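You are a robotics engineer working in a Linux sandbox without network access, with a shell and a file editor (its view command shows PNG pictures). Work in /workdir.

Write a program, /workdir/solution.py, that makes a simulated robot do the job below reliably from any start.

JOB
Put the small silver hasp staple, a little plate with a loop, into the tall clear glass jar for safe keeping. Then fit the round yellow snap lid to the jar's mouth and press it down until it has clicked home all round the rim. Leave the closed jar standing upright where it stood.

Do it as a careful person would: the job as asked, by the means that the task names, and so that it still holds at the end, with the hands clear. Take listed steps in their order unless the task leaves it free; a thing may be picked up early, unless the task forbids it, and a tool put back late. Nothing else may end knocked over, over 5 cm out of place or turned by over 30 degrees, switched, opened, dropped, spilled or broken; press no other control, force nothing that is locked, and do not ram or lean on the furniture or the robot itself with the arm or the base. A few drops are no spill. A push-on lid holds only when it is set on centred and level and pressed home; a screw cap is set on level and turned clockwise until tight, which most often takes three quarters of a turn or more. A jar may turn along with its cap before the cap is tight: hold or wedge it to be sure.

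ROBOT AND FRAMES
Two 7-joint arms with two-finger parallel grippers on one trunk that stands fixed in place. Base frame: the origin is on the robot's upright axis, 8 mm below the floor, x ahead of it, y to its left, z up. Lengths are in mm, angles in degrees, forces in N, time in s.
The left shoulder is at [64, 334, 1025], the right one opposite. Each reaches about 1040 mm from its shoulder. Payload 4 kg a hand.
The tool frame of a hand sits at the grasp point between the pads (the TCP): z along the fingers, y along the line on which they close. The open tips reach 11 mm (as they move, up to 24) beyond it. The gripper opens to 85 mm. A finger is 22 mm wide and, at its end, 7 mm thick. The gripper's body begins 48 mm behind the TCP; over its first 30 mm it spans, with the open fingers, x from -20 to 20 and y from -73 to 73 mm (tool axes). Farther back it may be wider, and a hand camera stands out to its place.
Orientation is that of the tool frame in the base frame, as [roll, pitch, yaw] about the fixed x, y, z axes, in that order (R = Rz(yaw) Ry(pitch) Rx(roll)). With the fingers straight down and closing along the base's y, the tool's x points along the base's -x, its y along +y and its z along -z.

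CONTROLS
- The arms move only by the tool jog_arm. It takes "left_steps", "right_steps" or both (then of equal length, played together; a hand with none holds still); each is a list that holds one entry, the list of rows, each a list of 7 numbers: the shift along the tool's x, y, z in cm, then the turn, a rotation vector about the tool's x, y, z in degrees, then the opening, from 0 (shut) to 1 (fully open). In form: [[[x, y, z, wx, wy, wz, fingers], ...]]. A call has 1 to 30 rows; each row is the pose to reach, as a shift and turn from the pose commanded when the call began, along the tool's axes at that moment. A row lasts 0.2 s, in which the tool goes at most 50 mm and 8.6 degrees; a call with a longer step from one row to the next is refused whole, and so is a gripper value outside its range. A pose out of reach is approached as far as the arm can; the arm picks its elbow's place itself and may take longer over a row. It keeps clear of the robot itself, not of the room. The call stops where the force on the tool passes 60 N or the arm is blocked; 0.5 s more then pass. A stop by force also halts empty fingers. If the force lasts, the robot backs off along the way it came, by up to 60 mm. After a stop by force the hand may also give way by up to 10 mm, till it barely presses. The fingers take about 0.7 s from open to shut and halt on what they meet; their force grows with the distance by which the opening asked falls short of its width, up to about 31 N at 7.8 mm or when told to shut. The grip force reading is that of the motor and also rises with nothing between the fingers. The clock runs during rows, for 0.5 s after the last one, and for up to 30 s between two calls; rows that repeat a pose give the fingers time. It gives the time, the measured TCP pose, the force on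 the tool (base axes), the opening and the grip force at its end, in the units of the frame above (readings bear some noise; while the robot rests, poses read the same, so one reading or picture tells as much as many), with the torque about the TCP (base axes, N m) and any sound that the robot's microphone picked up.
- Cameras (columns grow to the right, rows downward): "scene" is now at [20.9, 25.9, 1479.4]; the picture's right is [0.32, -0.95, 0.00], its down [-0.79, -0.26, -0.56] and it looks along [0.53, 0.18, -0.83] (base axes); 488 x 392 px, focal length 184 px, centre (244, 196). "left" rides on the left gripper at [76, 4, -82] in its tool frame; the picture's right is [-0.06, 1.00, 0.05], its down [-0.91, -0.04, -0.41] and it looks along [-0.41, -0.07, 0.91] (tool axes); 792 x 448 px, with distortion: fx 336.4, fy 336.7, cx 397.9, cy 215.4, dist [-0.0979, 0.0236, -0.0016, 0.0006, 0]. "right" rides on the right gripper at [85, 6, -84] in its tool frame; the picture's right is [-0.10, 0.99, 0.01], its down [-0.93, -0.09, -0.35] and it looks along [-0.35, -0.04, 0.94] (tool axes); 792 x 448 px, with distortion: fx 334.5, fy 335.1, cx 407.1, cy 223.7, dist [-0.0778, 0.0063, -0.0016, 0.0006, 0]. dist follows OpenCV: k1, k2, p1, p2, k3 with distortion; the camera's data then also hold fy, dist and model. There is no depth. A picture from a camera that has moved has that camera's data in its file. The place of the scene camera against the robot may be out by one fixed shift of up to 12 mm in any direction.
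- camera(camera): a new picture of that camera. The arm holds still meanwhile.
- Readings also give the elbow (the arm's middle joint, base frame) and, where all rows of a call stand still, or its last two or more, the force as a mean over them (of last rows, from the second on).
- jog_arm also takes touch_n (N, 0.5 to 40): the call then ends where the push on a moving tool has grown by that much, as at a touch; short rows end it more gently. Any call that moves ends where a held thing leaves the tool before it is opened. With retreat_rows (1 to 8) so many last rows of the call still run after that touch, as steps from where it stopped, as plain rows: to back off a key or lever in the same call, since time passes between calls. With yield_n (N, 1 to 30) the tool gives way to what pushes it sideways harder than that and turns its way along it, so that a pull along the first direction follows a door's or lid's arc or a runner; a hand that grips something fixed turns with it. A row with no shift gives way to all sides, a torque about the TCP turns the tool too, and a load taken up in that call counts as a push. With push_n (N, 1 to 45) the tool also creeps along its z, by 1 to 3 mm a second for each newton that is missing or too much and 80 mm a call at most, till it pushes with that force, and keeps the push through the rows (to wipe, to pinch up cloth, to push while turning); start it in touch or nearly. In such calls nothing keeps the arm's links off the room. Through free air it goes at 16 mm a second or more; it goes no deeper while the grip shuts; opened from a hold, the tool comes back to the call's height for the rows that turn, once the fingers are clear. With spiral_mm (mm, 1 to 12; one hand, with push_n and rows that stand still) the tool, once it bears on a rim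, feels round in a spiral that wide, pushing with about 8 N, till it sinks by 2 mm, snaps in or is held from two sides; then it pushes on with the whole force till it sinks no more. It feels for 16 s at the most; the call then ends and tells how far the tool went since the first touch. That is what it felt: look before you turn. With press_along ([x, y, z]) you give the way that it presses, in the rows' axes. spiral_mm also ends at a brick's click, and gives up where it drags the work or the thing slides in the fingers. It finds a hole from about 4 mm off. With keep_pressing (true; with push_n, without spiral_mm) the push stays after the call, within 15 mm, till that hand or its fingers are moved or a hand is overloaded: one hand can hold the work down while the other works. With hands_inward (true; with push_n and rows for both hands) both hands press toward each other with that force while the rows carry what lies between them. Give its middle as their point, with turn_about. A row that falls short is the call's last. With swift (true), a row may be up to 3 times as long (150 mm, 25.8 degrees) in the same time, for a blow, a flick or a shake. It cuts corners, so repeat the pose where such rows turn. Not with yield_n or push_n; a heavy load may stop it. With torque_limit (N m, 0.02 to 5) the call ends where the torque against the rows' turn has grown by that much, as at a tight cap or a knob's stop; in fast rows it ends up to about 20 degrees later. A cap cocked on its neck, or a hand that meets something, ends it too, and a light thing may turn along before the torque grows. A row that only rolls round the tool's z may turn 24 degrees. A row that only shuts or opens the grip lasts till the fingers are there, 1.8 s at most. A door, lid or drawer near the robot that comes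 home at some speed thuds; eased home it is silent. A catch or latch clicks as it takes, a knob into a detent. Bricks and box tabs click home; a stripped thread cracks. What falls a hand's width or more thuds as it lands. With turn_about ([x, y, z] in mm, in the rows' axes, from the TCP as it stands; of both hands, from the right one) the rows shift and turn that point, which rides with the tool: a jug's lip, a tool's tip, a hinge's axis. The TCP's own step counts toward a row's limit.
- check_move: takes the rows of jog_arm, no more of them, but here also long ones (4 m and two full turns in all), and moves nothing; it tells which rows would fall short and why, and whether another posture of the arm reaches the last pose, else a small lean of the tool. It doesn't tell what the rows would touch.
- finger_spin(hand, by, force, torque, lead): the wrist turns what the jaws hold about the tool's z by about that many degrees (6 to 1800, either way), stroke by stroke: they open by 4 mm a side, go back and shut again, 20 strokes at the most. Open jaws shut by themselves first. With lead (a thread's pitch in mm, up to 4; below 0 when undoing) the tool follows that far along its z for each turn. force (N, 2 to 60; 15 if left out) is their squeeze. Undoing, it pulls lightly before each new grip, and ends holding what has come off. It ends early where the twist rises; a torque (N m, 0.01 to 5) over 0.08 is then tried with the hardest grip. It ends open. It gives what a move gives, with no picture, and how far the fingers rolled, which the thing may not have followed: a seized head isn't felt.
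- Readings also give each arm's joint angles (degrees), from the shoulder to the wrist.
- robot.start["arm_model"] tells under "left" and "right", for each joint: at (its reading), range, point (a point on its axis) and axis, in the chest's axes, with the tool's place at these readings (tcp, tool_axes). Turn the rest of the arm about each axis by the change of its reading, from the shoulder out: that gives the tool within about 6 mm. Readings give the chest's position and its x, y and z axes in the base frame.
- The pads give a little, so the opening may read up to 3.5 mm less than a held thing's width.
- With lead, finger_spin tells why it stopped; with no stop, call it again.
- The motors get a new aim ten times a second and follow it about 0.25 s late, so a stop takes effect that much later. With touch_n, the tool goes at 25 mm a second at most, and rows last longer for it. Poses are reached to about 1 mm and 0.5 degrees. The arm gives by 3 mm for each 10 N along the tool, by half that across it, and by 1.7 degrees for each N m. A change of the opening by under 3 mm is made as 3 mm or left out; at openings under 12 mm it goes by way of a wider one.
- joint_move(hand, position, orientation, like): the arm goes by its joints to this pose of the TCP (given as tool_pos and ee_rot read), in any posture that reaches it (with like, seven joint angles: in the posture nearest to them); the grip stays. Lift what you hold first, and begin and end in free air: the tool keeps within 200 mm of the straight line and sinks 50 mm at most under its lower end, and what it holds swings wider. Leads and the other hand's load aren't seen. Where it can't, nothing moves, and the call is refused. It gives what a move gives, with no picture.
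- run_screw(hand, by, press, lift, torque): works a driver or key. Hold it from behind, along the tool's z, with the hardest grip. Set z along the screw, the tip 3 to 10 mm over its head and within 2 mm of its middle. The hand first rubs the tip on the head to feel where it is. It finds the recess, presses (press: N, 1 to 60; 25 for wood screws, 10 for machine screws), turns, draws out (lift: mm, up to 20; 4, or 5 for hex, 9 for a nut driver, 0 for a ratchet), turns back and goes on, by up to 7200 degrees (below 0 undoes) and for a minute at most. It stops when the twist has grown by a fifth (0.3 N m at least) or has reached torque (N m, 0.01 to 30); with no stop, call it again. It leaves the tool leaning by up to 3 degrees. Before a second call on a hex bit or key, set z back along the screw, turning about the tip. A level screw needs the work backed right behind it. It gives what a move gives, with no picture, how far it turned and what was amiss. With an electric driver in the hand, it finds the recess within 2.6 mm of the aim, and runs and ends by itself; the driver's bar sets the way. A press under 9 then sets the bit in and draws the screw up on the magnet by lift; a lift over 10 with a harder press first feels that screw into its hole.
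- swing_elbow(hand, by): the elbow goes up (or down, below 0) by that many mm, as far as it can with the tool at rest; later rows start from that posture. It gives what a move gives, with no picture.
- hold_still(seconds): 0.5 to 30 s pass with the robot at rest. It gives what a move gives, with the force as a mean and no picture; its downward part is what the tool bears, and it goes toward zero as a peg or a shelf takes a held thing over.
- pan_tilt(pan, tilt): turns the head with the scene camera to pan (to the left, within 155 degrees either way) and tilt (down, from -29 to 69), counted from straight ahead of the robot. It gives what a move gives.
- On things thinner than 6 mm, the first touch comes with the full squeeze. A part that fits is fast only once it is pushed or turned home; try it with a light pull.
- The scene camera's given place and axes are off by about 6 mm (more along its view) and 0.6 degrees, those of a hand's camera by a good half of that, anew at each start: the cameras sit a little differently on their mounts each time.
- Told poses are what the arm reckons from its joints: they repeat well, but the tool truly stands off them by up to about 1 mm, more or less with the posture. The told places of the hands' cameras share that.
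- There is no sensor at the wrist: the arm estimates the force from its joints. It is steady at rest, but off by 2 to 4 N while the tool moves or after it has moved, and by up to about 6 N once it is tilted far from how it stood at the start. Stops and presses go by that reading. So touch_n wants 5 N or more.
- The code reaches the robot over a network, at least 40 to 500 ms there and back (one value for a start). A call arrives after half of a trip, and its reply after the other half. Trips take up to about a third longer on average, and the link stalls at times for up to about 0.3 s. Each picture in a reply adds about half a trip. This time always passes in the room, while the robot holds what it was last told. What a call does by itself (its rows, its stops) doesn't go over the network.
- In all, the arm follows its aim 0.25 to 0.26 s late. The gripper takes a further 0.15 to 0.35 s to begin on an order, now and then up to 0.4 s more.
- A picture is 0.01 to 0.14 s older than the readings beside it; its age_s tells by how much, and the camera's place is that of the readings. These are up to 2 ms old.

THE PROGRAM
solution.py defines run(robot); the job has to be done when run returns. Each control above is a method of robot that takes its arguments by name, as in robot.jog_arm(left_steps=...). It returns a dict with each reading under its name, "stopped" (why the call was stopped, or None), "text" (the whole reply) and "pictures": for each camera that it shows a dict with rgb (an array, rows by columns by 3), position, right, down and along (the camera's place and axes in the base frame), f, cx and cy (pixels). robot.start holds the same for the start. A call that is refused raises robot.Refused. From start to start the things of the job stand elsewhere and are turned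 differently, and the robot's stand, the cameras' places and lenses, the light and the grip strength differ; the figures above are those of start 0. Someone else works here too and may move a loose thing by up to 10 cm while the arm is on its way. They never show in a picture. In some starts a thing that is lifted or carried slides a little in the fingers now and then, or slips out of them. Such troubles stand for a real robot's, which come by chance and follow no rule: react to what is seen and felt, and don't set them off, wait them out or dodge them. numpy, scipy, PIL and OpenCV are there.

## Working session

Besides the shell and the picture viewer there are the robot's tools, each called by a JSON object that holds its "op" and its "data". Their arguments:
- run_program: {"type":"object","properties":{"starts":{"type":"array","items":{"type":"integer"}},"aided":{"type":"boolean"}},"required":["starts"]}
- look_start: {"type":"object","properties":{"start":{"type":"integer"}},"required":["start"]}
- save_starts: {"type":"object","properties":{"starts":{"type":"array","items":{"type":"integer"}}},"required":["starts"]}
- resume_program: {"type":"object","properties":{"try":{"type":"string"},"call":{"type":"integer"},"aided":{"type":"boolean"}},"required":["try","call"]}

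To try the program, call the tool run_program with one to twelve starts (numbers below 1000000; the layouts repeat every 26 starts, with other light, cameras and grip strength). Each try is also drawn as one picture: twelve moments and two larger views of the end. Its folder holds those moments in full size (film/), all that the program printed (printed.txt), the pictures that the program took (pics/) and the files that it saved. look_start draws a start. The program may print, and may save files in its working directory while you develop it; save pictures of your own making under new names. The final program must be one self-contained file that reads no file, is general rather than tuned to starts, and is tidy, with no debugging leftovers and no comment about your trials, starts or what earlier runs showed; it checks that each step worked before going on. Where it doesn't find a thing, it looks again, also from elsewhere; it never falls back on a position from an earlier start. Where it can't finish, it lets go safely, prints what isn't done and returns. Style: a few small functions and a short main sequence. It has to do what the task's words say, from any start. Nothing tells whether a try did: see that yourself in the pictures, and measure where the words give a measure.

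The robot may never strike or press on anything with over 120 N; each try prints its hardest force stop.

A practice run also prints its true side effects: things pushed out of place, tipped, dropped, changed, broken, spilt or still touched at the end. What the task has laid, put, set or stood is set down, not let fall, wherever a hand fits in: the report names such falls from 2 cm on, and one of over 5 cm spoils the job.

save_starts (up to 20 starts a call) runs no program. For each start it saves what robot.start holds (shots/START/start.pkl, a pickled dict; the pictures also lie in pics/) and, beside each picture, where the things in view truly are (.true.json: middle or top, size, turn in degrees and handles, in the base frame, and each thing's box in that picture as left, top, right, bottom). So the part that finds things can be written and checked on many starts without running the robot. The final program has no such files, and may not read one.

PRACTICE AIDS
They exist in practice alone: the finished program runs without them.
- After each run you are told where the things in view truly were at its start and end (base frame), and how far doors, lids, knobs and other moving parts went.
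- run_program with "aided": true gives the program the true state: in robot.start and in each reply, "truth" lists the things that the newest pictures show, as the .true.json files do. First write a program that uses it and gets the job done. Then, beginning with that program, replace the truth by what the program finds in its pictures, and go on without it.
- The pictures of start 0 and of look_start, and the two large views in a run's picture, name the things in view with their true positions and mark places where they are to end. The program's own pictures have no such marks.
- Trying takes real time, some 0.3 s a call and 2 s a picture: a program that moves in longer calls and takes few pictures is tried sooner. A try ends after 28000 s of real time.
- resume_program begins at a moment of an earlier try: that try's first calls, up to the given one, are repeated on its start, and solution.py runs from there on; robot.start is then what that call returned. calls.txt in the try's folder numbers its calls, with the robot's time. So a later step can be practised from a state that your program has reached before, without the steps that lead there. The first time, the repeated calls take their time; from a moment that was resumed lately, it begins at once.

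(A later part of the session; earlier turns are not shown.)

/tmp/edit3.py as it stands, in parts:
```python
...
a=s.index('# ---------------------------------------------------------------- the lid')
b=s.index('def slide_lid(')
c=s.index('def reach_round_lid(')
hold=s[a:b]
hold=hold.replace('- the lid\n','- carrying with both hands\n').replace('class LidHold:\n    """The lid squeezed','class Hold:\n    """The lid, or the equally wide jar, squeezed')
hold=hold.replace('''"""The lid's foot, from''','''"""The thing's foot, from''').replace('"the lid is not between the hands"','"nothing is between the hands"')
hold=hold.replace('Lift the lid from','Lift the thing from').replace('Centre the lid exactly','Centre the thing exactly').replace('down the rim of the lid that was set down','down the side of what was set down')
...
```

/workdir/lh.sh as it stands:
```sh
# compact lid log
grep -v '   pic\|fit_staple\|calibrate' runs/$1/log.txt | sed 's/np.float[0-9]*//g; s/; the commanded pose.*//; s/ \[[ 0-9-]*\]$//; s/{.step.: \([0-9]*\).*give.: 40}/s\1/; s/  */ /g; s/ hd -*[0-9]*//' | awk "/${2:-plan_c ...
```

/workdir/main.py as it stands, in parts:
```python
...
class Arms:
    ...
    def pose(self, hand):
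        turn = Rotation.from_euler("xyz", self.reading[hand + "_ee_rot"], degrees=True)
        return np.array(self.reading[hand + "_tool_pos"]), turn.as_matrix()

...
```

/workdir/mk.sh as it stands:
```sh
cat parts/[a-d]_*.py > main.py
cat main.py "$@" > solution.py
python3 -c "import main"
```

View /workdir/runs/059_start313/film.png

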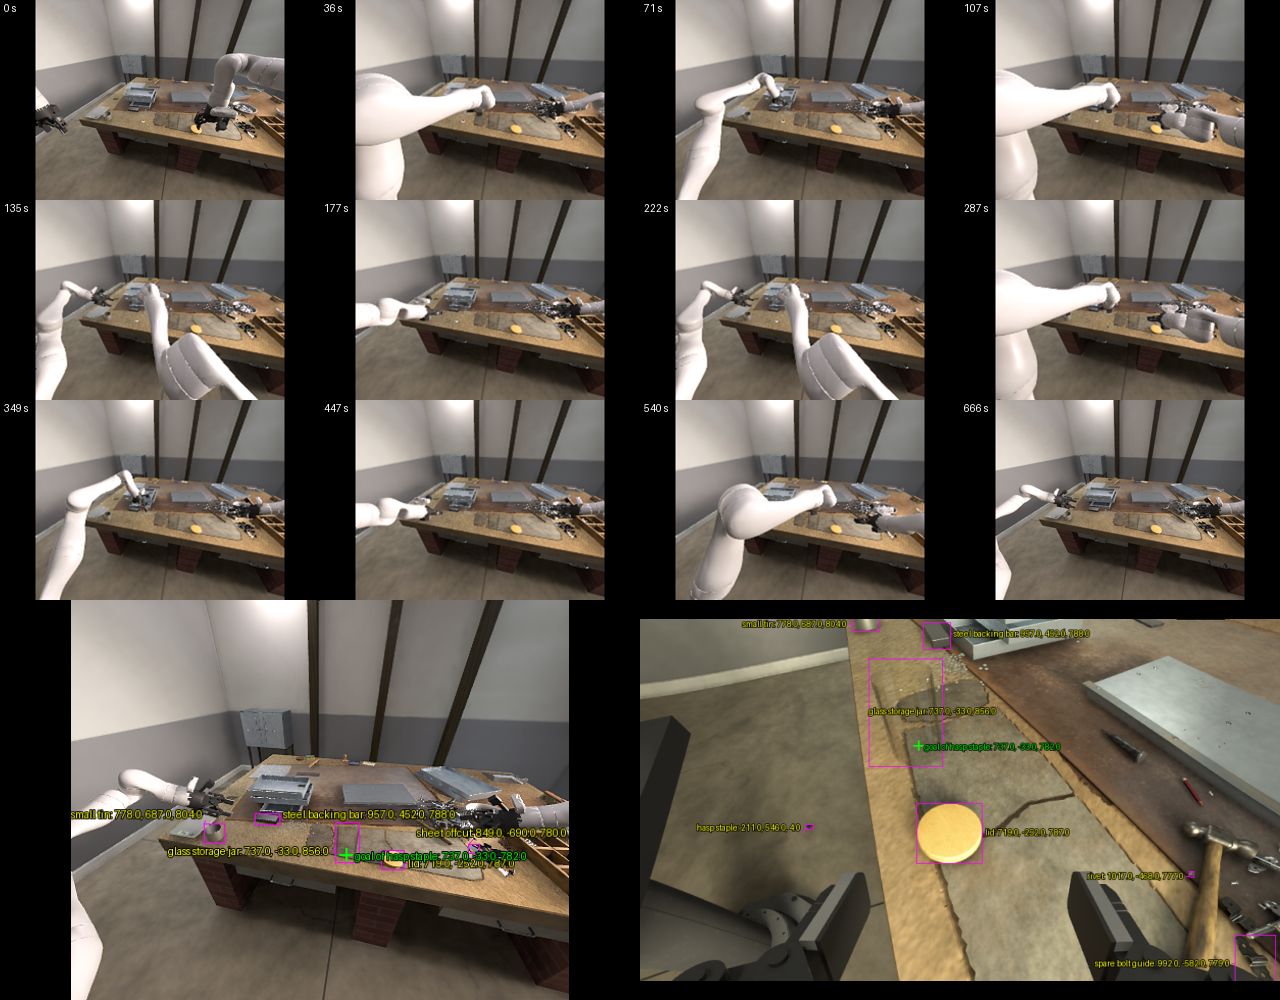

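```bash
cd /workdir && cat > t63.py <<'E'
import glob,re,numpy as np
tot=0;sl=0
for f in sorted(glob.glob('runs/*/log.txt')):
    L=open(f).read().splitlines(); ev=[]; pick=None; last=None
    for i,l in enumerate(L):
        if "'jaws': 0" in l and 'slide' not in l and 'pick' in l:
            m=re.match(r'\s+([lr]) \[([^\]]*)\].* op (\S+)',L[i+1])
            if not m: continue
            p=np.array(m[2].split(),float)
            if float(m[3])>0.3:
                if last is not None: ev[-1]+=' ->%d'%np.hypot(*(p-last)[:2]); last=None
                pick=(p,float(m[3]),m[1],float(l.split()[0])); ev.append('P%d'%float(m[3]))
        elif 'left the tool' in l and pick is not None and ('rise' in l or 'lower_into' in l or 'pick' in l):
            for k in (1,2):
                m=re.match(r'\s+'+pick[2]+r' \[([^\]]*)\]',L[i+k])
                if m: break
            if not m: continue
            last=np.array(m[1].split(),float); ev[-1]+=' h%d d%d t%.1f'%(last[2]-pick[0][2],np.hypot(*(last-pick[0])[:2]),float(l.split()[0])-pick[3]); pick=None
    if ev:
        tot+=1
        if any('h' in e for e in ev): sl+=1; print(f[5:-8],' | '.join(ev))
print(tot,sl)
E
python3 t63.py
```

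```text
017_start10 P2 h74 d0 t1.4 ->3 | P2
017_start3 P2 h170 d0 t2.6 ->4 | P2
023_start42 P2 h210 d52 t6.4 ->120 | P2
039_start55 P2 h164 d0 t2.7 ->12 | P2
039_start64 P2 h89 d0 t1.6 ->1 | P2
042_start4102 P2 h99 d0 t1.6 ->1 | P2 h78 d0 t1.3 ->3 | P2
042_start71 P2 h69 d0 t1.3 ->1 | P2
047_start4102 P2 h76 d0 t1.3 ->2 | P2 h210 d0 t2.9 ->83 | P2
048_start4102 P2 h129 d0 t1.9 ->2 | P2
048_start74 P2 h209 d88 t6.5 ->212 | P2
049_start111 P2 h75 d0 t1.6 ->4 | P2 h80 d0 t1.7 ->5 | P2
049_start116 P2 h104 d0 t1.5 ->70 | P2 h209 d144 t6.3 ->44 | P2
049_start117 P2 h69 d0 t1.3 ->1 | P2
050_start117 P2 h151 d0 t2.2 ->0 | P2
059_start313 P1 h74 d0 t1.4 ->3 | P1 h209 d147 t7.0 ->58 | P1 h210 d79 t5.7 ->41 | P22 h211 d1 t2.7
059_start317 P2 h79 d0 t1.5 ->4 | P2
79 16
```

```bash
cd /workdir && grep -ho "heard[^]]*" runs/0[45]*/log.txt | sort | uniq -c; sh lh.sh 059_start312 'press_lid' 20 | cut -c1-200
```

```text
     35 heard: snap'
     43 heard: thud'
      1 heard: thud, thud'

224.6 press_lid/close_jar {'jaws': 44, 'step': 20} True  | err [0.3 0. 0.1] F [2.1, 1.4, -2.2] op 43.9 | err [ 0.1 0.3 -0.7] F [-1.7, -1.5, 1.3] op 44.5
227.1 press_lid/close_jar {'step': 5, 'rest': 2} True  | err [0.2 0.1 0.7] F [1.5, 1.2, -0.4] op 43.9 | err [-0.1 0.2 -0.5] F [-1.5, -1.1, 1.1] op 44.5
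228.8 press_lid/close_jar {'step': 3, 'rest': 2, 'give': 80} True  | err [ 0.4 -0. 0.3] F [2.0, 0.1, -0.2] op 43.9 | err [-0. 0.4 -0.2] F [0.2, -1.9, 2.2] op 44.5
230.5 press_lid/close_jar {'step': 3, 'rest': 2, 'give': 80} True  | err [ 0.8 -0.3 3.6] F [2.6, 1.1, 4.4] op 43.9 | err [0.2 0.7 4.1] F [-0.2, -2.6, 6.7] op 44.5
232.2 press_lid/close_jar {'step': 3, 'rest': 2, 'give': 80} True  | err [ 0.8 -0.5 7.8] F [3.3, 1.9, 9.9] op 43.9 | err [0.1 0.8 8.6] F [-1.2, -2.6, 12.3] op 44.5
233.8 press_lid/close_jar {'step': 3, 'rest': 2, 'give': 80} True ['heard: snap'] | err [ 0.8 -1. 11.3] F [3.6, 0.7, 15.4] op 44.5 | err [ 0.2 0.6 11.9] F [-1.7, -3.0, 16.2] op 44.7
236.2 press_lid/close_jar {'step': 3, 'rest': 2, 'give': 80} True  | err [ 0.7 -1.6 15.6] F [3.2, -0.6, 22.4] op 44.7 | err [ 1.6 0.4 16.4] F [-1.9, -5.2, 22.2] op 45.5
239.0 back_off/press_lid {'step': 4} True  | err [0.5 0.3 0.4] F [1.2, 0.2, -2.9] op 43.9 | err [-0.1 0.5 0.6] F [-0.5, -1.7, -0.8] op 43.9
240.1 back_off/rise {'step': 20} True  | err [ 0.1 -0.7 0.2] F [1.6, 0.9, -2.7] op 43.9 | err [-0.3 0.2 -0.1] F [0.1, -1.1, -0.4] op 43.9
242.3 rise/press_lid/close_jar {'jaws': 85} True  | err [ 0.3 -0.4 0.2] F [1.6, 0.9, -2.7] op 85.3 | err [-0.2 0.2 -0.1] F [0.1, -1.1, -0.4] op 85.3
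 search lid_evidence match_lid/spot_lid/check_lid_seated [607.81 159.38 941.16] 0.77
244.8 back_off/rise {'step': 20} True  | err [ 0.4 -0.4 0.3] F [2.1, -0.3, -1.8] op 85.3 | err [0.3 0.3 0.2] F [-1.0, -1.1, -0.6] op 85.3
248.7 {} True  | err [-0.1 0.1 0.2] F [1.8, 0.2, -1.8] op 85.3 | err [-0.4 -0.1 -1.1] F [-0.9, 0.3, -1.0] op 85.3
```

```bash
cd /workdir && sh mk.sh && python3 - <<'E'
import ast,re
s=open('solution.py').read(); t=ast.parse(s)
names=[n.name for n in ast.walk(t) if isinstance(n,(ast.FunctionDef,ast.ClassDef))]+re.findall(r'\b[A-Z][A-Z_]{2,}\b',s)+[a.name for n in ast.walk(t) if isinstance(n,ast.ImportFrom) for a in n.names]
print('unused',[n for n in set(names) if len(re.findall(r'\b'+n+r'\b',s))<2])
print(sorted([(n.end_lineno-n.lineno+1,n.name) for n in ast.walk(t) if isinstance(n,ast.FunctionDef)])[-8:])
E
grep -n '#' solution.py | grep -v -- '-----'; grep -n 'open(\|pickle\|truth' solution.py; sed -n '/^def persist/,$p' solution.py; cp -r parts parts_bak8
```

```text
unused ['run', 'INTER_NEAREST', 'BORDER_REPLICATE', 'TCP', 'TM_CCOEFF_NORMED', 'INTER_LINEAR']
[(17, 'metal_glints'), (17, 'move'), (17, 'shift_jar'), (18, 'plate_evidence'), (21, 'survey'), (26, 'press_lid'), (27, 'calibrate'), (30, 'pick_staple')]
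28:# How the staple can lie: its plate's level half width, other half width, slope and middle's height.
37:# Position, heading and pitch of the left and the right hand while they photograph the bench, or wait.
def persist(step, arms, scene, tries=8):
    """Survey the bench and try the step, anew after each setback; True once it has worked."""
    for _ in range(tries):
        try:
            scene.survey()
            step(arms, scene)
            return True
        except (Setback, arms.robot.Refused) as setback:
            print(f"{step.__name__}: {setback}")
        finally:
            arms.rise(scene.overhead())
    return False


def return_jar(arms, scene):
    shift_jar(arms, scene, scene.jar_home)


def run(robot):
    arms = Arms(robot)
    scene = Scene(arms)
    stowed = persist(stow_staple, arms, scene)
    put_staple_back(arms, scene)
    if scene.jar_home is not None and not persist(return_jar, arms, scene):
        print("Not done: the jar is not back in its place.")
    if not stowed:
        print("Not done: the staple is not in the jar, and the lid is not on.")
    elif not persist(close_jar, arms, scene):
        print("Not done: the staple is in the jar, but the lid is not pressed home.")
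    else:
        print("Done: the staple is in the jar and the lid has snapped home.")
    arms.move(stance(ASIDE))
```

{"op": "run_program", "data": {"starts": [322,325,326,327,328,329,330,331,332,333,334,335]}}

```text
start 322: the program ran to its end; ended at 325 s after 111 calls; force stops 0; side effects: none; picture: runs/060_start322/film.png
truly, at the start (base frame, mm): hasp staple middle [720.0, 273.0, 789.0], turned 49.0 degrees; glass storage jar middle [725.0, 112.0, 860.0], turned -136.0 degrees; lid middle [669.0, -140.0, 791.0], turned -88.0 degrees
truly, at the end (base frame, mm): hasp staple middle [720.0, 115.0, 794.0], turned 71.0 degrees; glass storage jar middle [725.0, 112.0, 860.0], turned -136.0 degrees; steel backing bar middle [808.0, 590.0, 792.0], turned -88.0 degrees; sheet offcut middle [857.0, -556.0, 783.0], turned -96.0 degrees; lid middle [725.0, 112.0, 945.0], turned -89.0 degrees; punched disc middle [812.0, 237.0, 779.0], turned -25.0 degrees; rivet snap middle [954.0, -531.0, 793.0], turned 150.0 degrees; front bolt guide middle [1012.0, -459.0, 826.0], slid to 41.4 (shut 29.0, open 85.0); spare bolt guide middle [1013.0, -520.0, 839.0], turned -68.0 degrees; spare bolt guide middle [984.0, -429.0, 783.0], turned -13.0 degrees; front bolt guide middle [1015.0, -540.0, 833.0], slid to 46.4 (shut 29.0, open 85.0); small tin middle [599.0, 799.0, 808.0], turned -88.0 degrees; spare bolt guide middle [959.0, -589.0, 783.0], turned -58.0 degrees; front bolt guide middle [1016.0, -469.0, 811.0], slid to 29.0 (shut 29.0, open 85.0); spare bolt guide middle [1035.0, -446.0, 815.0], turned -10.0 degrees; spare bolt guide middle [1007.0, -383.0, 783.0], turned 7.0 degrees
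truly, parts that move: hinge leaf turns from 0 (shut) to -180 (open) degrees: -86.8 at the start, -86.8 to -86.8 on the way, -86.8 at the end; hinge leaf turns from 0 (shut) to -180 (open) degrees: 0 at the start, 0 to 0 on the way, 0 at the end; hinge leaf turns from 0 (shut) to -180 (open) degrees: -14.2 at the start, -14.2 to -14.2 on the way, -14.2 at the end; hinge leaf turns from 0 (shut) to -180 (open) degrees: 0 at the start, 0 to 0 on the way, 0 at the end; hinge leaf turns from 0 (shut) to -180 (open) degrees: 0 at the start, 0 to 0 on the way, 0 at the end; hinge leaf turns from 0 (shut) to -180 (open) degrees: 0 at the start, 0 to 0 on the way, 0 at the end; hinge leaf turns from 0 (shut) to -180 (open) degrees: 0 at the start, 0 to 0 on the way, 0 at the end; hinge leaf turns from 0 (shut) to -180 (open) degrees: -19.3 at the start, -19.3 to -19.3 on the way, -19.3 at the end
stow_staple: the staple is not seen where it was sought
Done: the staple is in the jar and the lid has snapped home.

start 325: the program ran to its end; ended at 559 s after 190 calls; force stops 0; side effects: none; picture: runs/060_start325/film.png
truly, at the start (base frame, mm): hasp staple middle [872.0, 35.0, 791.0], turned -174.0 degrees; glass storage jar middle [763.0, -179.0, 862.0], turned -79.0 degrees
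truly, at the end (base frame, mm): hasp staple middle [795.0, -174.0, 795.0], turned -140.0 degrees; glass storage jar middle [764.0, -179.0, 862.0], turned -78.0 degrees; lid middle [764.0, -179.0, 947.0], turned -63.0 degrees; small tin middle [779.0, 631.0, 810.0], turned -96.0 degrees; steel backing bar middle [960.0, 397.0, 794.0], turned -96.0 degrees; sheet offcut middle [859.0, -746.0, 785.0], turned -104.0 degrees
truly, parts that move: left drawer slides from 0 (shut) to 330 (open) mm: 0 at the start, 0 to 0 on the way, 0 at the end; kitchen scale tare button slides from 0 (shut) to 2 (open) mm: -0 at the start, -0 to -0 on the way, -0 at the end; hinge leaf turns from 0 (shut) to -180 (open) degrees: 0 at the start, 0 to 0 on the way, 0 at the end; hinge leaf turns from 0 (shut) to -180 (open) degrees: -87.9 at the start, -87.9 to -87.9 on the way, -87.9 at the end; hinge leaf turns from 0 (shut) to -180 (open) degrees: 0 at the start, 0 to 0 on the way, 0 at the end; hinge leaf turns from 0 (shut) to -180 (open) degrees: 0 at the start, 0 to 0 on the way, 0 at the end; hinge leaf turns from 0 (shut) to -180 (open) degrees: 0 at the start, 0 to 0 on the way, 0 at the end; hinge leaf turns from 0 (shut) to -180 (open) degrees: -58.2 at the start, -58.2 to -58.2 on the way, -58.2 at the end
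stow_staple: the staple is not seen where it was sought
stow_staple: the jar seems to have moved
stow_staple: the fingers shut on nothing
Done: the staple is in the jar and the lid has snapped home.

start 326: the program ran to its end; ended at 764 s after 201 calls; force stops 0; side effects: none; picture: runs/060_start326/film.png
truly, at the start (base frame, mm): hasp staple middle [746.0, 101.0, 794.0], turned 71.0 degrees; glass storage jar middle [748.0, -51.0, 865.0], turned -40.0 degrees
truly, at the end (base frame, mm): hasp staple middle [755.0, 101.0, 794.0], turned 93.0 degrees; glass storage jar middle [748.0, -51.0, 865.0], turned -40.0 degrees; lid middle [632.0, -251.0, 796.0], turned -87.0 degrees; steel backing bar middle [877.0, 486.0, 797.0], turned -94.0 degrees; punched disc middle [839.0, 332.0, 784.0], turned -55.0 degrees; old punched disc middle [830.0, 319.0, 784.0], turned -25.0 degrees; small tin middle [689.0, 714.0, 813.0], turned -94.0 degrees; old punched disc middle [849.0, 326.0, 784.0], turned -48.0 degrees; old punched disc middle [838.0, 310.0, 784.0], turned -52.0 degrees; old punched disc middle [796.0, 271.0, 784.0], turned -30.0 degrees; punched disc middle [833.0, 300.0, 784.0], turned -63.0 degrees; old punched disc middle [849.0, 311.0, 784.0], turned -24.0 degrees; punched disc middle [861.0, 325.0, 784.0], turned -82.0 degrees; punched disc middle [832.0, 289.0, 784.0], turned -51.0 degrees; sheet offcut middle [812.0, -660.0, 788.0], turned -102.0 degrees; old punched disc middle [846.0, 299.0, 784.0], turned -12.0 degrees
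truly, parts that move: front bolt guide slides from 29 (shut) to 85 (open) mm: 41.4 at the start, 29 to 41.4 on the way, 29 at the end
stow_staple: the fingers did not come down on the bench beside the staple
stow_staple: the fingers did not come down on the bench beside the staple
stow_staple: the fingers did not come down on the bench beside the staple
stow_staple: the fingers did not come down on the bench beside the staple
stow_staple: the fingers did not come down on the bench beside the staple
stow_staple: the fingers did not come down on the bench beside the staple
stow_staple: the staple has slipped from the fingers
stow_staple: the staple has slipped from the fingers
Not done: the staple is not in the jar, and the lid is not on.

start 327: the program ran to its end; ended at 211 s after 91 calls; force stops 0; side effects: none; picture: runs/060_start327/film.png
truly, at the start (base frame, mm): hasp staple middle [834.0, 14.0, 795.0], turned 70.0 degrees; glass storage jar middle [775.0, 97.0, 866.0], turned 85.0 degrees
truly, at the end (base frame, mm): hasp staple middle [784.0, 106.0, 800.0], turned 105.0 degrees; glass storage jar middle [775.0, 97.0, 866.0], turned 85.0 degrees; small tin middle [781.0, 670.0, 814.0], turned -97.0 degrees; steel backing bar middle [956.0, 432.0, 798.0], turned -97.0 degrees; lid middle [775.0, 97.0, 951.0], turned -97.0 degrees; sheet offcut middle [832.0, -708.0, 789.0], turned -105.0 degrees; old punched disc middle [847.0, 207.0, 785.0], turned -65.0 degrees; punched disc middle [839.0, 189.0, 785.0], turned 31.0 degrees; old punched disc middle [870.0, 210.0, 785.0], turned -28.0 degrees; rivet middle [1003.0, -488.0, 786.0], turned -90.0 degrees; spare bolt guide middle [976.0, -602.0, 789.0], turned -22.0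 degrees; rivet snap middle [931.0, -698.0, 799.0], turned 142.0 degrees; spare bolt guide middle [1006.0, -560.0, 789.0], turned -2.0 degrees; old punched disc middle [855.0, 171.0, 785.0], turned -56.0 degrees
truly, parts that move: hinge leaf turns from 0 (shut) to -180 (open) degrees: 0 at the start, 0 to 0 on the way, 0 at the end; hinge leaf turns from 0 (shut) to -180 (open) degrees: 0 at the start, 0 to 0 on the way, 0 at the end; left drawer slides from 0 (shut) to 330 (open) mm: 0 at the start, 0 to 0 on the way, 0 at the end
Done: the staple is in the jar and the lid has snapped home.

start 328: the program ran to its end; ended at 224 s after 89 calls; force stops 0; side effects: none; picture: runs/060_start328/film.png
truly, at the start (base frame, mm): hasp staple middle [743.0, 330.0, 791.0], turned -129.0 degrees; glass storage jar middle [778.0, 100.0, 863.0], turned -119.0 degrees
truly, at the end (base frame, mm): hasp staple middle [793.0, 94.0, 796.0], turned -108.0 degrees; glass storage jar middle [778.0, 100.0, 863.0], turned -119.0 degrees; steel backing bar middle [814.0, 591.0, 794.0], turned -84.0 degrees; hinge leaf middle [849.0, -624.0, 790.0], turned to 0.0 degrees (shut 0.0, open -180.0); hinge leaf middle [869.0, -629.0, 784.0], turned to 0.0 degrees (shut 0.0, open -180.0); hinge leaf middle [923.0, -579.0, 787.0], turned to -17.6 degrees (shut 0.0, open -180.0); sheet offcut middle [940.0, -550.0, 786.0], turned -92.0 degrees; black hinge middle [924.0, -581.0, 782.0], turned -143.0 degrees; lid middle [778.0, 100.0, 948.0], turned -97.0 degrees; black hinge middle [928.0, -601.0, 789.0], turned -111.0 degrees; hinge leaf middle [954.0, -561.0, 784.0], turned to 0.0 degrees (shut 0.0, open -180.0); hinge leaf middle [957.0, -582.0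, 793.0], turned to 0.0 degrees (shut 0.0, open -180.0); small tin middle [590.0, 785.0, 811.0], turned -84.0 degrees; black hinge middle [956.0, -563.0, 782.0], turned -124.0 degrees; black hinge middle [959.0, -584.0, 791.0], turned -136.0 degrees; hinge leaf middle [975.0, -595.0, 790.0], turned to -41.3 degrees (shut 0.0, open -180.0)
truly, parts that move: hinge leaf turns from 0 (shut) to -180 (open) degrees: 0 at the start, 0 to 0 on the way, 0 at the end; hinge leaf turns from 0 (shut) to -180 (open) degrees: 0 at the start, 0 to 0 on the way, 0 at the end; hinge leaf turns from 0 (shut) to -180 (open) degrees: 0 at the start, 0 to 0 on the way, 0 at the end; hinge leaf turns from 0 (shut) to -180 (open) degrees: -86.9 at the start, -86.9 to -86.9 on the way, -86.9 at the end; hinge leaf turns from 0 (shut) to -180 (open) degrees: -58.3 at the start, -58.3 to -58.3 on the way, -58.3 at the end; hinge leaf turns from 0 (shut) to -180 (open) degrees: 0 at the start, 0 to 0 on the way, 0 at the end; hinge leaf turns from 0 (shut) to -180 (open) degrees: 0 at the start, 0 to 0 on the way, 0 at the end; hinge leaf turns from 0 (shut) to -180 (open) degrees: 0 at the start, 0 to 0 on the way, 0 at the end
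Done: the staple is in the jar and the lid has snapped home.

start 329: the program ran to its end; ended at 242 s after 91 calls; force stops 0; side effects: none; picture: runs/060_start329/film.png
truly, at the start (base frame, mm): hasp staple middle [825.0, 279.0, 782.0], turned -18.0 degrees; glass storage jar middle [697.0, 202.0, 853.0], turned 17.0 degrees
truly, at the end (base frame, mm): hasp staple middle [681.0, 205.0, 787.0], turned 78.0 degrees; glass storage jar middle [697.0, 202.0, 853.0], turned 16.0 degrees; lid middle [697.0, 202.0, 938.0], turned -93.0 degrees; punched disc middle [838.0, 339.0, 772.0], turned -76.0 degrees; small tin middle [734.0, 731.0, 801.0], turned -92.0 degrees; steel backing bar middle [929.0, 508.0, 784.0], turned -92.0 degrees; sheet offcut middle [899.0, -639.0, 776.0], turned -100.0 degrees; old punched disc middle [917.0, 303.0, 772.0], turned 91.0 degrees; old punched disc middle [900.0, 278.0, 772.0], turned -54.0 degrees; punched disc middle [930.0, 320.0, 772.0], turned -12.0 degrees; punched disc middle [925.0, 310.0, 772.0], turned 112.0 degrees; punched disc middle [919.0, 289.0, 771.0], turned -21.0 degrees; old punched disc middle [912.0, 278.0, 771.0], turned -28.0 degrees; punched disc middle [936.0, 311.0, 772.0], turned -63.0 degrees; old punched disc middle [932.0, 298.0, 771.0], turned -25.0 degrees; punched disc middle [948.0, 316.0, 771.0], turned -87.0 degrees
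truly, parts that move: hinge leaf turns from 0 (shut) to -180 (open) degrees: 0 at the start, 0 to 0 on the way, 0 at the end; hinge leaf turns from 0 (shut) to -180 (open) degrees: -86.4 at the start, -86.4 to -86.4 on the way, -86.4 at the end; hinge leaf turns from 0 (shut) to -180 (open) degrees: 0 at the start, 0 to 0 on the way, 0 at the end; hinge leaf turns from 0 (shut) to -180 (open) degrees: 0 at the start, 0 to 0 on the way, 0 at the end; hinge leaf turns from 0 (shut) to -180 (open) degrees: 0 at the start, 0 to 0 on the way, 0 at the end; hinge leaf turns from 0 (shut) to -180 (open) degrees: 0 at the start, 0 to 0 on the way, 0 at the end; left drawer slides from 0 (shut) to 330 (open) mm: 0 at the start, 0 to 0 on the way, 0 at the end
Done: the staple is in the jar and the lid has snapped home.

start 330: the program ran to its end; ended at 242 s after 90 calls; force stops 0; side effects: none; picture: runs/060_start330/film.png
truly, at the start (base frame, mm): hasp staple middle [751.0, 5.0, 796.0], turned -73.0 degrees; glass storage jar middle [752.0, -78.0, 868.0], turned -136.0 degrees
truly, at the end (base frame, mm): hasp staple middle [754.0, -89.0, 800.0], turned 140.0 degrees; glass storage jar middle [752.0, -78.0, 868.0], turned -136.0 degrees; steel backing bar middle [901.0, 479.0, 800.0], turned -93.0 degrees; small tin middle [711.0, 706.0, 816.0], turned -93.0 degrees; lid middle [752.0, -78.0, 953.0], turned -53.0 degrees; spare bolt guide middle [982.0, -552.0, 790.0], turned -18.0 degrees; rivet snap middle [943.0, -651.0, 800.0], turned 145.0 degrees; front bolt guide middle [1007.0, -585.0, 834.0], slid to 41.4 (shut 29.0, open 85.0); spare bolt guide middle [1010.0, -509.0, 791.0], turned 2.0 degrees; spare bolt guide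 middle [1002.0, -645.0, 847.0], turned -73.0 degrees; front bolt guide middle [1010.0, -594.0, 819.0], slid to 29.0 (shut 29.0, open 85.0)
truly, parts that move: hinge leaf turns from 0 (shut) to -180 (open) degrees: 0 at the start, 0 to 0 on the way, 0 at the end; hinge leaf turns from 0 (shut) to -180 (open) degrees: 0 at the start, 0 to 0 on the way, 0 at the end; hinge leaf turns from 0 (shut) to -180 (open) degrees: -86.7 at the start, -86.7 to -86.7 on the way, -86.7 at the end; hinge leaf turns from 0 (shut) to -180 (open) degrees: 0 at the start, 0 to 0 on the way, 0 at the end; front bolt guide slides from 29 (shut) to 85 (open) mm: 41.4 at the start, 29 to 84 on the way, 29 at the end; left drawer slides from 0 (shut) to 330 (open) mm: 0 at the start, 0 to 0 on the way, 0 at the end; hinge leaf turns from 0 (shut) to -180 (open) degrees: 0 at the start, 0 to 0 on the way, 0 at the end; hinge leaf turns from 0 (shut) to -180 (open) degrees: 0 at the start, 0 to 0 on the way, 0 at the end
Done: the staple is in the jar and the lid has snapped home.

start 331: the program ran to its end; ended at 353 s after 113 calls; force stops 0; side effects: none; picture: runs/060_start331/film.png
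truly, at the start (base frame, mm): hasp staple middle [601.0, 294.0, 798.0], turned 124.0 degrees; glass storage jar middle [798.0, 238.0, 869.0], turned -177.0 degrees
truly, at the end (base frame, mm): hasp staple middle [806.0, 238.0, 803.0], turned 83.0 degrees; glass storage jar middle [798.0, 239.0, 869.0], turned -177.0 degrees; lid middle [798.0, 239.0, 954.0], turned -89.0 degrees; punched disc middle [761.0, 337.0, 788.0], turned 37.0 degrees; steel backing bar middle [818.0, 598.0, 800.0], turned -87.0 degrees; old punched disc middle [820.0, 345.0, 788.0], turned -86.0 degrees; old punched disc middle [802.0, 322.0, 788.0], turned -22.0 degrees; old punched disc middle [849.0, 352.0, 788.0], turned -71.0 degrees; old punched disc middle [845.0, 342.0, 788.0], turned -72.0 degrees; old punched disc middle [839.0, 333.0, 788.0], turned -84.0 degrees; old punched disc middle [847.0, 331.0, 788.0], turned -7.0 degrees; old punched disc middle [840.0, 321.0, 788.0], turned -54.0 degrees; sheet offcut middle [882.0, -548.0, 792.0], turned -95.0 degrees; old punched disc middle [863.0, 349.0, 788.0], turned -35.0 degrees; hinge leaf middle [895.0, -560.0, 791.0], turned to 0.0 degrees (shut 0.0, open -180.0); punched disc middle [894.0, 364.0, 788.0], turned -43.0 degrees
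truly, parts that move: hinge leaf turns from 0 (shut) to -180 (open) degrees: 0 at the start, 0 to 0 on the way, 0 at the end; hinge leaf turns from 0 (shut) to -180 (open) degrees: -87.1 at the start, -87.1 to -87.1 on the way, -87.1 at the end; hinge leaf turns from 0 (shut) to -180 (open) degrees: 0 at the start, 0 to 0 on the way, 0 at the end; hinge leaf turns from 0 (shut) to -180 (open) degrees: 0 at the start, 0 to 0 on the way, 0 at the end; hinge leaf turns from 0 (shut) to -180 (open) degrees: 0 at the start, 0 to 0 on the way, 0 at the end; hinge leaf turns from 0 (shut) to -180 (open) degrees: 0 at the start, 0 to 0 on the way, 0 at the end; hinge leaf turns from 0 (shut) to -180 (open) degrees: 0 at the start, 0 to 0 on the way, 0 at the end; front bolt guide slides from 29 (shut) to 85 (open) mm: 41.4 at the start, 29 to 41.4 on the way, 29 at the end
stow_staple: the staple is not seen where it was sought
Done: the staple is in the jar and the lid has snapped home.

start 332: the program ran to its end; ended at 215 s after 90 calls; force stops 0; side effects: none; picture: runs/060_start332/film.png
truly, at the start (base frame, mm): hasp staple middle [650.0, 44.0, 783.0], turned 41.0 degrees; glass storage jar middle [749.0, -152.0, 854.0], turned -99.0 degrees; lid middle [628.0, -311.0, 785.0], turned -94.0 degrees
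truly, at the end (base frame, mm): hasp staple middle [775.0, -172.0, 788.0], turned 55.0 degrees; glass storage jar middle [750.0, -153.0, 854.0], turned -99.0 degrees; lid middle [750.0, -153.0, 939.0], turned -94.0 degrees; steel backing bar middle [858.0, 448.0, 785.0], turned -94.0 degrees; small tin middle [671.0, 678.0, 802.0], turned -94.0 degrees; sheet offcut middle [786.0, -696.0, 778.0], turned -102.0 degrees; rivet middle [948.0, -469.0, 774.0], turned -88.0 degrees; spare bolt guide middle [926.0, -584.0, 777.0], turned 161.0 degrees; front bolt guide middle [951.0, -617.0, 820.0], slid to 41.4 (shut 29.0, open 85.0); spare bolt guide middle [954.0, -541.0, 777.0], turned 1.0 degrees; rivet snap middle [885.0, -682.0, 787.0], turned 144.0 degrees; spare bolt guide middle [975.0, -605.0, 809.0], turned -16.0 degrees; ball-pein hammer middle [915.0, -516.0, 785.0], turned 35.0 degrees; sliding bolt middle [981.0, -662.0, 826.0], turned 164.0 degrees; rivet middle [994.0, -506.0, 774.0], turned 53.0 degrees; rivet middle [998.0, -544.0, 774.0], turned -7.0 degrees
truly, parts that move: front bolt guide slides from 29 (shut) to 85 (open) mm: 41.4 at the start, 41.4 to 41.4 on the way, 41.4 at the end; hinge leaf turns from 0 (shut) to -180 (open) degrees: 0 at the start, 0 to 0 on the way, 0 at the end; hinge leaf turns from 0 (shut) to -180 (open) degrees: 0 at the start, 0 to 0 on the way, 0 at the end; hinge leaf turns from 0 (shut) to -180 (open) degrees: -86.8 at the start, -86.8 to -86.8 on the way, -86.8 at the end; hinge leaf turns from 0 (shut) to -180 (open) degrees: -19.6 at the start, -19.6 to -19.6 on the way, -19.6 at the end; hinge leaf turns from 0 (shut) to -180 (open) degrees: 0 at the start, 0 to 0 on the way, 0 at the end; hinge leaf turns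 from 0 (shut) to -180 (open) degrees: 0 at the start, 0 to 0 on the way, 0 at the end; hinge leaf turns from 0 (shut) to -180 (open) degrees: 0 at the start, 0 to 0 on the way, 0 at the end
Done: the staple is in the jar and the lid has snapped home.

start 333: the program ran to its end; ended at 357 s after 135 calls; force stops 0; side effects: none; picture: runs/060_start333/film.png
truly, at the start (base frame, mm): hasp staple middle [688.0, 129.0, 790.0], turned 109.0 degrees; glass storage jar middle [769.0, -27.0, 861.0], turned 78.0 degrees; lid middle [678.0, -239.0, 791.0], turned -94.0 degrees
truly, at the end (base frame, mm): hasp staple middle [789.0, -36.0, 795.0], turned 63.0 degrees; glass storage jar middle [769.0, -27.0, 861.0], turned 78.0 degrees; small tin middle [710.0, 702.0, 809.0], turned -94.0 degrees; steel backing bar middle [896.0, 472.0, 792.0], turned -94.0 degrees; spare bolt guide middle [961.0, -560.0, 784.0], turned 161.0 degrees; front bolt guide middle [985.0, -594.0, 827.0], slid to 41.4 (shut 29.0, open 85.0); rivet snap middle [920.0, -659.0, 794.0], turned 144.0 degrees; spare bolt guide middle [989.0, -518.0, 784.0], turned 1.0 degrees; front bolt guide middle [988.0, -603.0, 812.0], slid to 29.0 (shut 29.0, open 85.0); spare bolt guide middle [1009.0, -582.0, 816.0], turned -16.0 degrees; sliding bolt middle [1015.0, -639.0, 833.0], turned 164.0 degrees; lid middle [769.0, -27.0, 946.0], turned -96.0 degrees
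truly, parts that move: hinge leaf turns from 0 (shut) to -180 (open) degrees: 0 at the start, 0 to 0 on the way, 0 at the end; hinge leaf turns from 0 (shut) to -180 (open) degrees: 0 at the start, 0 to 0 on the way, 0 at the end; left drawer slides from 0 (shut) to 330 (open) mm: 0 at the start, 0 to 0 on the way, 0 at the end; front bolt guide slides from 29 (shut) to 85 (open) mm: 41.4 at the start, 29 to 41.4 on the way, 29 at the end; hinge leaf turns from 0 (shut) to -180 (open) degrees: 0 at the start, 0 to 0 on the way, 0 at the end; rear bolt guide slides from -85 (shut) to -21 (open) mm: -72.1 at the start, -72.1 to -72.1 on the way, -72.1 at the end
stow_staple: the staple has slipped from the fingers
close_jar: the jar seems to have moved
Done: the staple is in the jar and the lid has snapped home.

start 334: the program ran to its end; ended at 232 s after 92 calls; force stops 0; side effects: none; picture: runs/060_start334/film.png
truly, at the start (base frame, mm): hasp staple middle [695.0, 269.0, 792.0], turned -79.0 degrees; glass storage jar middle [845.0, 18.0, 863.0], turned -140.0 degrees
truly, at the end (base frame, mm): hasp staple middle [874.0, 5.0, 797.0], turned -113.0 degrees; glass storage jar middle [845.0, 18.0, 863.0], turned -141.0 degrees; small tin middle [699.0, 682.0, 811.0], turned -92.0 degrees; steel backing bar middle [895.0, 461.0, 795.0], turned -92.0 degrees; sheet offcut middle [874.0, -686.0, 787.0], turned -100.0 degrees; spare bolt guide middle [1009.0, -567.0, 786.0], turned 163.0 degrees
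truly, parts that move: kitchen scale tare button slides from 0 (shut) to 2 (open) mm: -0 at the start, -0 to -0 on the way, -0 at the end; hinge leaf turns from 0 (shut) to -180 (open) degrees: 0 at the start, 0 to 0 on the way, 0 at the end; hinge leaf turns from 0 (shut) to -180 (open) degrees: 0 at the start, 0 to 0 on the way, 0 at the end; hinge leaf turns from 0 (shut) to -180 (open) degrees: -58.9 at the start, -58.9 to -58.9 on the way, -58.9 at the end; front bolt guide slides from 29 (shut) to 85 (open) mm: 41.4 at the start, 41.4 to 41.4 on the way, 41.4 at the end; left drawer slides from 0 (shut) to 330 (open) mm: 0 at the start, 0 to 0 on the way, 0 at the end
Done: the staple is in the jar and the lid has snapped home.

start 335: the program ran to its end; ended at 303 s after 109 calls; force stops 0; side effects: none; picture: runs/060_start335/film.png
truly, at the start (base frame, mm): hasp staple middle [584.0, 113.0, 787.0], turned 57.0 degrees; glass storage jar middle [603.0, 30.0, 859.0], turned 80.0 degrees; lid middle [667.0, -231.0, 789.0], turned -92.0 degrees
truly, at the end (base frame, mm): hasp staple middle [601.0, 32.0, 792.0], turned 60.0 degrees; glass storage jar middle [603.0, 30.0, 859.0], turned 80.0 degrees; steel backing bar middle [851.0, 489.0, 791.0], turned -92.0 degrees; small tin middle [654.0, 710.0, 807.0], turned -92.0 degrees; old punched disc middle [811.0, 214.0, 777.0], turned -34.0 degrees; old punched disc middle [807.0, 205.0, 777.0], turned -51.0 degrees; front bolt guide middle [990.0, -571.0, 825.0], slid to 41.4 (shut 29.0, open 85.0); spare bolt guide middle [965.0, -539.0, 781.0], turned -17.0 degrees; rivet snap middle [928.0, -639.0, 791.0], turned 147.0 degrees; spare bolt guide middle [990.0, -495.0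, 782.0], turned 4.0 degrees; spare bolt guide middle [987.0, -631.0, 838.0], turned -71.0 degrees; front bolt guide middle [993.0, -581.0, 810.0], slid to 29.0 (shut 29.0, open 85.0); spare bolt guide middle [1014.0, -559.0, 814.0], turned -13.0 degrees; sliding bolt middle [1022.0, -615.0, 830.0], turned 167.0 degrees
truly, parts that move: hinge leaf turns from 0 (shut) to -180 (open) degrees: 0 at the start, 0 to 0 on the way, 0 at the end; left drawer slides from 0 (shut) to 330 (open) mm: 0 at the start, 0 to 0 on the way, 0 at the end; front bolt guide slides from 29 (shut) to 85 (open) mm: 41.4 at the start, 29 to 41.4 on the way, 29 at the end; hinge leaf turns from 0 (shut) to -180 (open) degrees: 0 at the start, 0 to 0 on the way, 0 at the end; hinge leaf turns from 0 (shut) to -180 (open) degrees: 0 at the start, 0 to 0 on the way, 0 at the end; hinge leaf turns from 0 (shut) to -180 (open) degrees: -85.9 at the start, -85.9 to -85.9 on the way, -85.9 at the end; hinge leaf turns from 0 (shut) to -180 (open) degrees: 0 at the start, 0 to 0 on the way, 0 at the end
stow_staple: the staple is not seen where it was sought
Done: the staple is in the jar and the lid has snapped home.
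```

```bash
cd /workdir && sh mk.sh parts/z_dev.py; ls runs/060_start326; sed -n 17,26p runs/060_start326/calls.txt
```

```text
calls.txt
film
film.png
pics
printed.txt
solution.py
17 80.1 s camera
18 80.8 s camera
19 88.7 s jog_arm
20 89.2 s camera
21 92.5 s jog_arm
22 95.8 s jog_arm
23 99.8 s jog_arm
24 101.6 s jog_arm
25 108.5 s joint_move
26 116.2 s joint_move
```

{"op": "run_program", "data": {"starts": [326,325], "aided": true}}

```text
start 326: the program ran to its end; ended at 353 s after 112 calls; force stops 0; side effects: none; picture: runs/061_start326/film.png
truly, at the start (base frame, mm): hasp staple middle [746.0, 101.0, 794.0], turned 71.0 degrees; glass storage jar middle [748.0, -51.0, 865.0], turned -40.0 degrees
truly, at the end (base frame, mm): hasp staple middle [761.0, -60.0, 799.0], turned 61.0 degrees; glass storage jar middle [746.0, -51.0, 865.0], turned -39.0 degrees; steel backing bar middle [877.0, 486.0, 797.0], turned -94.0 degrees; small tin middle [689.0, 714.0, 813.0], turned -94.0 degrees; sheet offcut middle [812.0, -660.0, 788.0], turned -102.0 degrees; spare bolt guide middle [950.0, -546.0, 788.0], turned 161.0 degrees; front bolt guide middle [975.0, -579.0, 831.0], slid to 41.4 (shut 29.0, open 85.0); rivet snap middle [910.0, -645.0, 798.0], turned 145.0 degrees; rivet middle [971.0, -432.0, 785.0], turned -87.0 degrees; spare bolt guide middle [978.0, -503.0, 788.0], turned 1.0 degrees; front bolt guide middle [977.0, -589.0, 816.0], slid to 29.0 (shut 29.0, open 85.0); lid middle [746.0, -51.0, 950.0], turned -86.0 degrees; spare bolt guide middle [999.0, -568.0, 820.0], turned -16.0 degrees; sliding bolt middle [1005.0, -624.0, 837.0], turned 165.0 degrees; ball-pein hammer middle [938.0, -479.0, 796.0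], turned 35.0 degrees; sliding bolt middle [1015.0, -615.0, 815.0], turned 94.0 degrees
truly, parts that move: front bolt guide slides from 29 (shut) to 85 (open) mm: 41.4 at the start, 29 to 41.4 on the way, 29 at the end; hinge leaf turns from 0 (shut) to -180 (open) degrees: 0 at the start, 0 to 0 on the way, 0 at the end; hinge leaf turns from 0 (shut) to -180 (open) degrees: -87.4 at the start, -87.4 to -87.4 on the way, -87.4 at the end; hinge leaf turns from 0 (shut) to -180 (open) degrees: 0 at the start, 0 to 0 on the way, 0 at the end; hinge leaf turns from 0 (shut) to -180 (open) degrees: 0 at the start, 0 to 0 on the way, 0 at the end
stow_staple: the fingers did not come down on the bench beside the staple
Done: the staple is in the jar and the lid has snapped home.

start 325: the program ran to its end; ended at 528 s after 186 calls; force stops 0; side effects: none; picture: runs/061_start325/film.png
truly, at the start (base frame, mm): hasp staple middle [872.0, 35.0, 791.0], turned -174.0 degrees; glass storage jar middle [763.0, -179.0, 862.0], turned -79.0 degrees
truly, at the end (base frame, mm): hasp staple middle [778.0, -189.0, 796.0], turned 55.0 degrees; glass storage jar middle [763.0, -178.0, 862.0], turned -77.0 degrees; lid middle [763.0, -178.0, 947.0], turned -63.0 degrees; small tin middle [779.0, 631.0, 810.0], turned -96.0 degrees; steel backing bar middle [960.0, 397.0, 794.0], turned -96.0 degrees; sheet offcut middle [859.0, -746.0, 785.0], turned -104.0 degrees
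truly, parts that move: left drawer slides from 0 (shut) to 330 (open) mm: 0 at the start, 0 to 0 on the way, 0 at the end; hinge leaf turns from 0 (shut) to -180 (open) degrees: 0 at the start, 0 to 0 on the way, 0 at the end; hinge leaf turns from 0 (shut) to -180 (open) degrees: -87.9 at the start, -87.9 to -87.9 on the way, -87.9 at the end; hinge leaf turns from 0 (shut) to -180 (open) degrees: 0 at the start, 0 to 0 on the way, 0 at the end; hinge leaf turns from 0 (shut) to -180 (open) degrees: 0 at the start, 0 to 0 on the way, 0 at the end; hinge leaf turns from 0 (shut) to -180 (open) degrees: 0 at the start, 0 to 0 on the way, 0 at the end; hinge leaf turns from 0 (shut) to -180 (open) degrees: -58.2 at the start, -58.2 to -58.2 on the way, -58.2 at the end
stow_staple: the jar seems to have moved
stow_staple: stopped in row 12 (left hand): the held thing left the tool; the commanded pose is now the measured one
stow_staple: the staple has slipped from the fingers
Done: the staple is in the jar and the lid has snapped home.
```

```bash
cd /workdir && cat > ls.sh <<'E'
grep -v '   pic\|search lid\|find_staple\|metal_gl\|staple_in_jar' runs/$1/log.txt | sed 's/np.float[0-9]*//g; s/; the commanded pose.*//; s/the force on the tool changed by as much as was asked/touch/; s/  */ /g; s/.stow_staple//' | awk '/unfold/{s=2;next} s>0{s--;next} {print}' | awk '/^[0-9]/{printf "\n%s",$0;next} /^ [lr] /{printf " %s",$0;next} {printf "\n%s",$0}' | grep -v "jaws.: 85" | head -${2:-40} | cut -c1-250
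E
sh ls.sh 061_start326 30; echo; sh ls.sh 061_start325 60 | grep 'TRUTH\|check_jar\|jar_ev\|fit_st\|plan_re\|left the' | cut -c1-160
```

```text
 TRUTH hasp staple [746.0, 101.0, 794.0] 0 71.0
 TRUTH glass storage jar [748.0, -51.0, 865.0] 0 -40.0
 TRUTH lid [632.0, -251.0, 796.0] 0 -87.0
 calibrate survey 771.5585236481319
 calibrate survey 771.4797151165698
 search jar_evidence survey [745.62 -48.75 771.48] 0.81
 plan_reach plan_pinch/get_at/pick_staple ('left', -20, array([ 0.42, 0. , -0.91]))
79.6 pick_staple {'jaws': 50} True   l [ 736.6 105.2 1010.9] err [ 0.5 0.9 -0.1] hd -20 F [0.8, 0.3, 0.8] op 50.4 [ -7 58 -75 58 66 73 -29]  r [ 670. -448.8 1060.3] err [0. 1.2 0.3] hd 65 F [-2.3, -2.8, 0.5] op 50.4 [-58 61 -62 57 -10 74 87]
 check_jar [1.24 1.97]
89.8 pick_staple {'step': 10, 'touch_n': 10} True   l [736.1 104.9 847.1] err [-0. 0.6 1.1] hd -20 F [1.4, -0.4, 0.8] op 50.4 [-10 67 -67 72 77 57 -41]
 fit_staple pick_staple Staple(score=(0.6593305), foot=array([740.5 , 105. , 771.48]), yaw=(69.0))
92.9 pick_staple {'step': 10, 'touch_n': 8} True   l [734.2 107.9 816.4] err [0.1 0.6 0.4] hd -20 F [0.8, -0.3, 0.6] op 50.4 [-10 69 -65 74 80 54 -44]
96.0 pick_staple {'step': 2, 'touch_n': 6} False stopped in row 11 (left hand): touch  l [734.4 107.1 802.6] err [ 0.3 -0.2 24.6] hd -20 F [-0.7, -0.6, 1.4] op 50.4 [-10 70 -64 75 81 53 -45]
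100.0 back_off/rise {'step': 20} True   l [ 734.2 107.3 1011. ] err [-0.2 0.2 -0.5] hd -20 F [1.1, -1.3, 1.1] op 50.4 [ -8 57 -74 59 66 73 -29]  r [ 669.8 -449.9 1060.2] err [-0.2 0.1 0.2] hd 65 F [-2.4, -2.3, 0.5] op 50.4 [-58 61 -62 57 -10 74 87]
 calibrate survey 772.1023777168924
 calibrate survey 772.2294827660623
 search jar_evidence survey [745.31 -48.44 772.23] 0.81
 plan_reach plan_pinch/get_at/pick_staple ('left', -20, array([ 0.42, 0. , -0.91]))
172.3 pick_staple {'jaws': 50} True   l [ 736.5 106.4 1012.3] err [0.4 1.6 0.6] hd -20 F [0.8, -1.0, 0.4] op 50.4 [ -8 58 -75 58 67 74 -29]  r [ 670.1 -449.8 1059.7] err [ 0.1 0.2 -0.3] hd 65 F [-2.4, -2.2, 0.5] op 50.4 [-58 60 -61 57 -10 74 87]
 check_jar [1.46 1.97]
182.2 pick_staple {'step': 10, 'touch_n': 10} True   l [736.2 104.3 846.8] err [ 0.1 -0.5 0.1] hd -20 F [1.6, 1.7, 1.2] op 50.4 [ -9 67 -67 72 77 57 -42]
 fit_staple pick_staple Staple(score=(0.6746881), foot=array([741. , 105.5 , 772.23]), yaw=(69.0))
185.3 pick_staple {'step': 10, 'touch_n': 8} True   l [734.5 108. 817.4] err [-0.1 0.2 0.7] hd -20 F [0.9, 0.7, 2.8] op 50.4 [-10 69 -66 74 80 55 -44]
188.6 pick_staple {'step': 2, 'touch_n': 6} False stopped in row 12 (left hand): touch  l [734.7 108.1 802.7] err [ 0.1 0.3 24. ] hd -20 F [-0.5, 0.5, 1.9] op 50.4 [-10 70 -64 75 81 53 -45]
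189.8 pick_staple {} True   l [734.6 108.2 808.2] err [-0.1 0.1 -0.5] hd -20 F [0.3, 0.5, 0.7] op 50.4 [-10 70 -65 75 81 54 -45]
192.0 pick_staple {'jaws': 0, 'rest': 2} True   l [734.5 108.1 807.9] err [-0.2 0. -0.8] hd -20 F [0.3, 0.5, 0.7] op 2.1 [-10 70 -65 75 81 54 -45]
195.2 back_off/rise {'step': 20} True   l [ 735.4 108.4 1018.7] err [ 0.7 0.3 -0.5] hd -20 F [0.2, -0.7, 1.4] op 2.1 [ -8 57 -75 58 66 74 -28]  r [ 670.1 -449.9 1059.8] err [ 0.1 0.1 -0.2] hd 65 F [-1.8, -2.3, 0.4] op 50.4 [-58 60 -61 57 -10 74 87]
199.8 lower_into_jar {'step': 20} True   l [ 753. -51.5 1012. ] err [0.5 1. 0.3] hd -29 F [1.4, 0.0, 0.6] op 2.1 [ 18 64 -70 28 67 80 -15]  r [ 670. -449.8 1059.9] err [ 0. 0.2 -0.1] hd 65 F [-2.2, -1.6, 0.4] op 85.1 [-58 60 -61 57 -10 74 87]
 TRUTH hasp staple [763.0, -60.0, 998.0] 0 60.0

 TRUTH hasp staple [872.0, 35.0, 791.0] 0 -174.0
 TRUTH glass storage jar [763.0, -179.0, 862.0] 0 -79.0
 TRUTH lid [771.0, -333.0, 793.0] 0 -66.0
 search jar_evidence survey [ 762.19 -178.44 777.46] 0.61
 plan_reach plan_pinch/get_at/pick_staple ('left', -55, array([ 0.71, 0. , -0.71]))
 check_jar [0.73 2. ]
 fit_staple pick_staple Staple(score=(0.78580546), foot=array([873. , 36. , 777.46]), yaw=(6.0))
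 TRUTH hasp staple [776.0, -189.0, 994.0] 6 -126.0
 TRUTH hasp staple [776.0, -190.0, 994.0] 6 -126.0
 check_jar [0.1 1. ]
 TRUTH hasp staple [533.0, 308.0, 1071.0] 9 -95.0
 TRUTH hasp staple [618.0, 113.0, 1049.0] 1 -70.0
 search jar_evidence survey [ 762.19 -178.44 779.57] 0.59
149.8 lower_into_jar {'step': 20} False stopped in row 12 (left hand): the held thing left the tool  l [ 713.2 211. 1037.8] err [-55.4 394.1 20.8] hd -36 F [-0.
 TRUTH hasp staple [785.0, 152.0, 791.0] 0 39.0
 search jar_evidence survey [ 762.5 -178.44 779.38] 0.61
 plan_reach plan_pinch/get_at/pick_staple ('left', -50, array([ 0.42, -0. , -0.91]))
 check_jar [0.12 1.19]
 fit_staple pick_staple Staple(score=(1.0133048), foot=array([786.5 , 151.5 , 779.38]), yaw=(39.0))
229.1 back_off/rise {'step': 20} False stopped in row 4 (left hand): the held thing left the tool  l [781.7 155.6 878. ] err [ -0.8 -0.7 -141.8] hd -50 F [0.6, 
 TRUTH hasp staple [785.0, 153.0, 791.0] 0 40.0
 search jar_evidence survey [ 762.19 -178.44 779.56] 0.59
 plan_reach plan_pinch/get_at/pick_staple ('left', -50, array([ 0.42, -0. , -0.91]))
 check_jar [0.14 1.19]
 fit_staple pick_staple Staple(score=(1.0233401), foot=array([785.5 , 152.5 , 779.56]), yaw=(42.0))
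```

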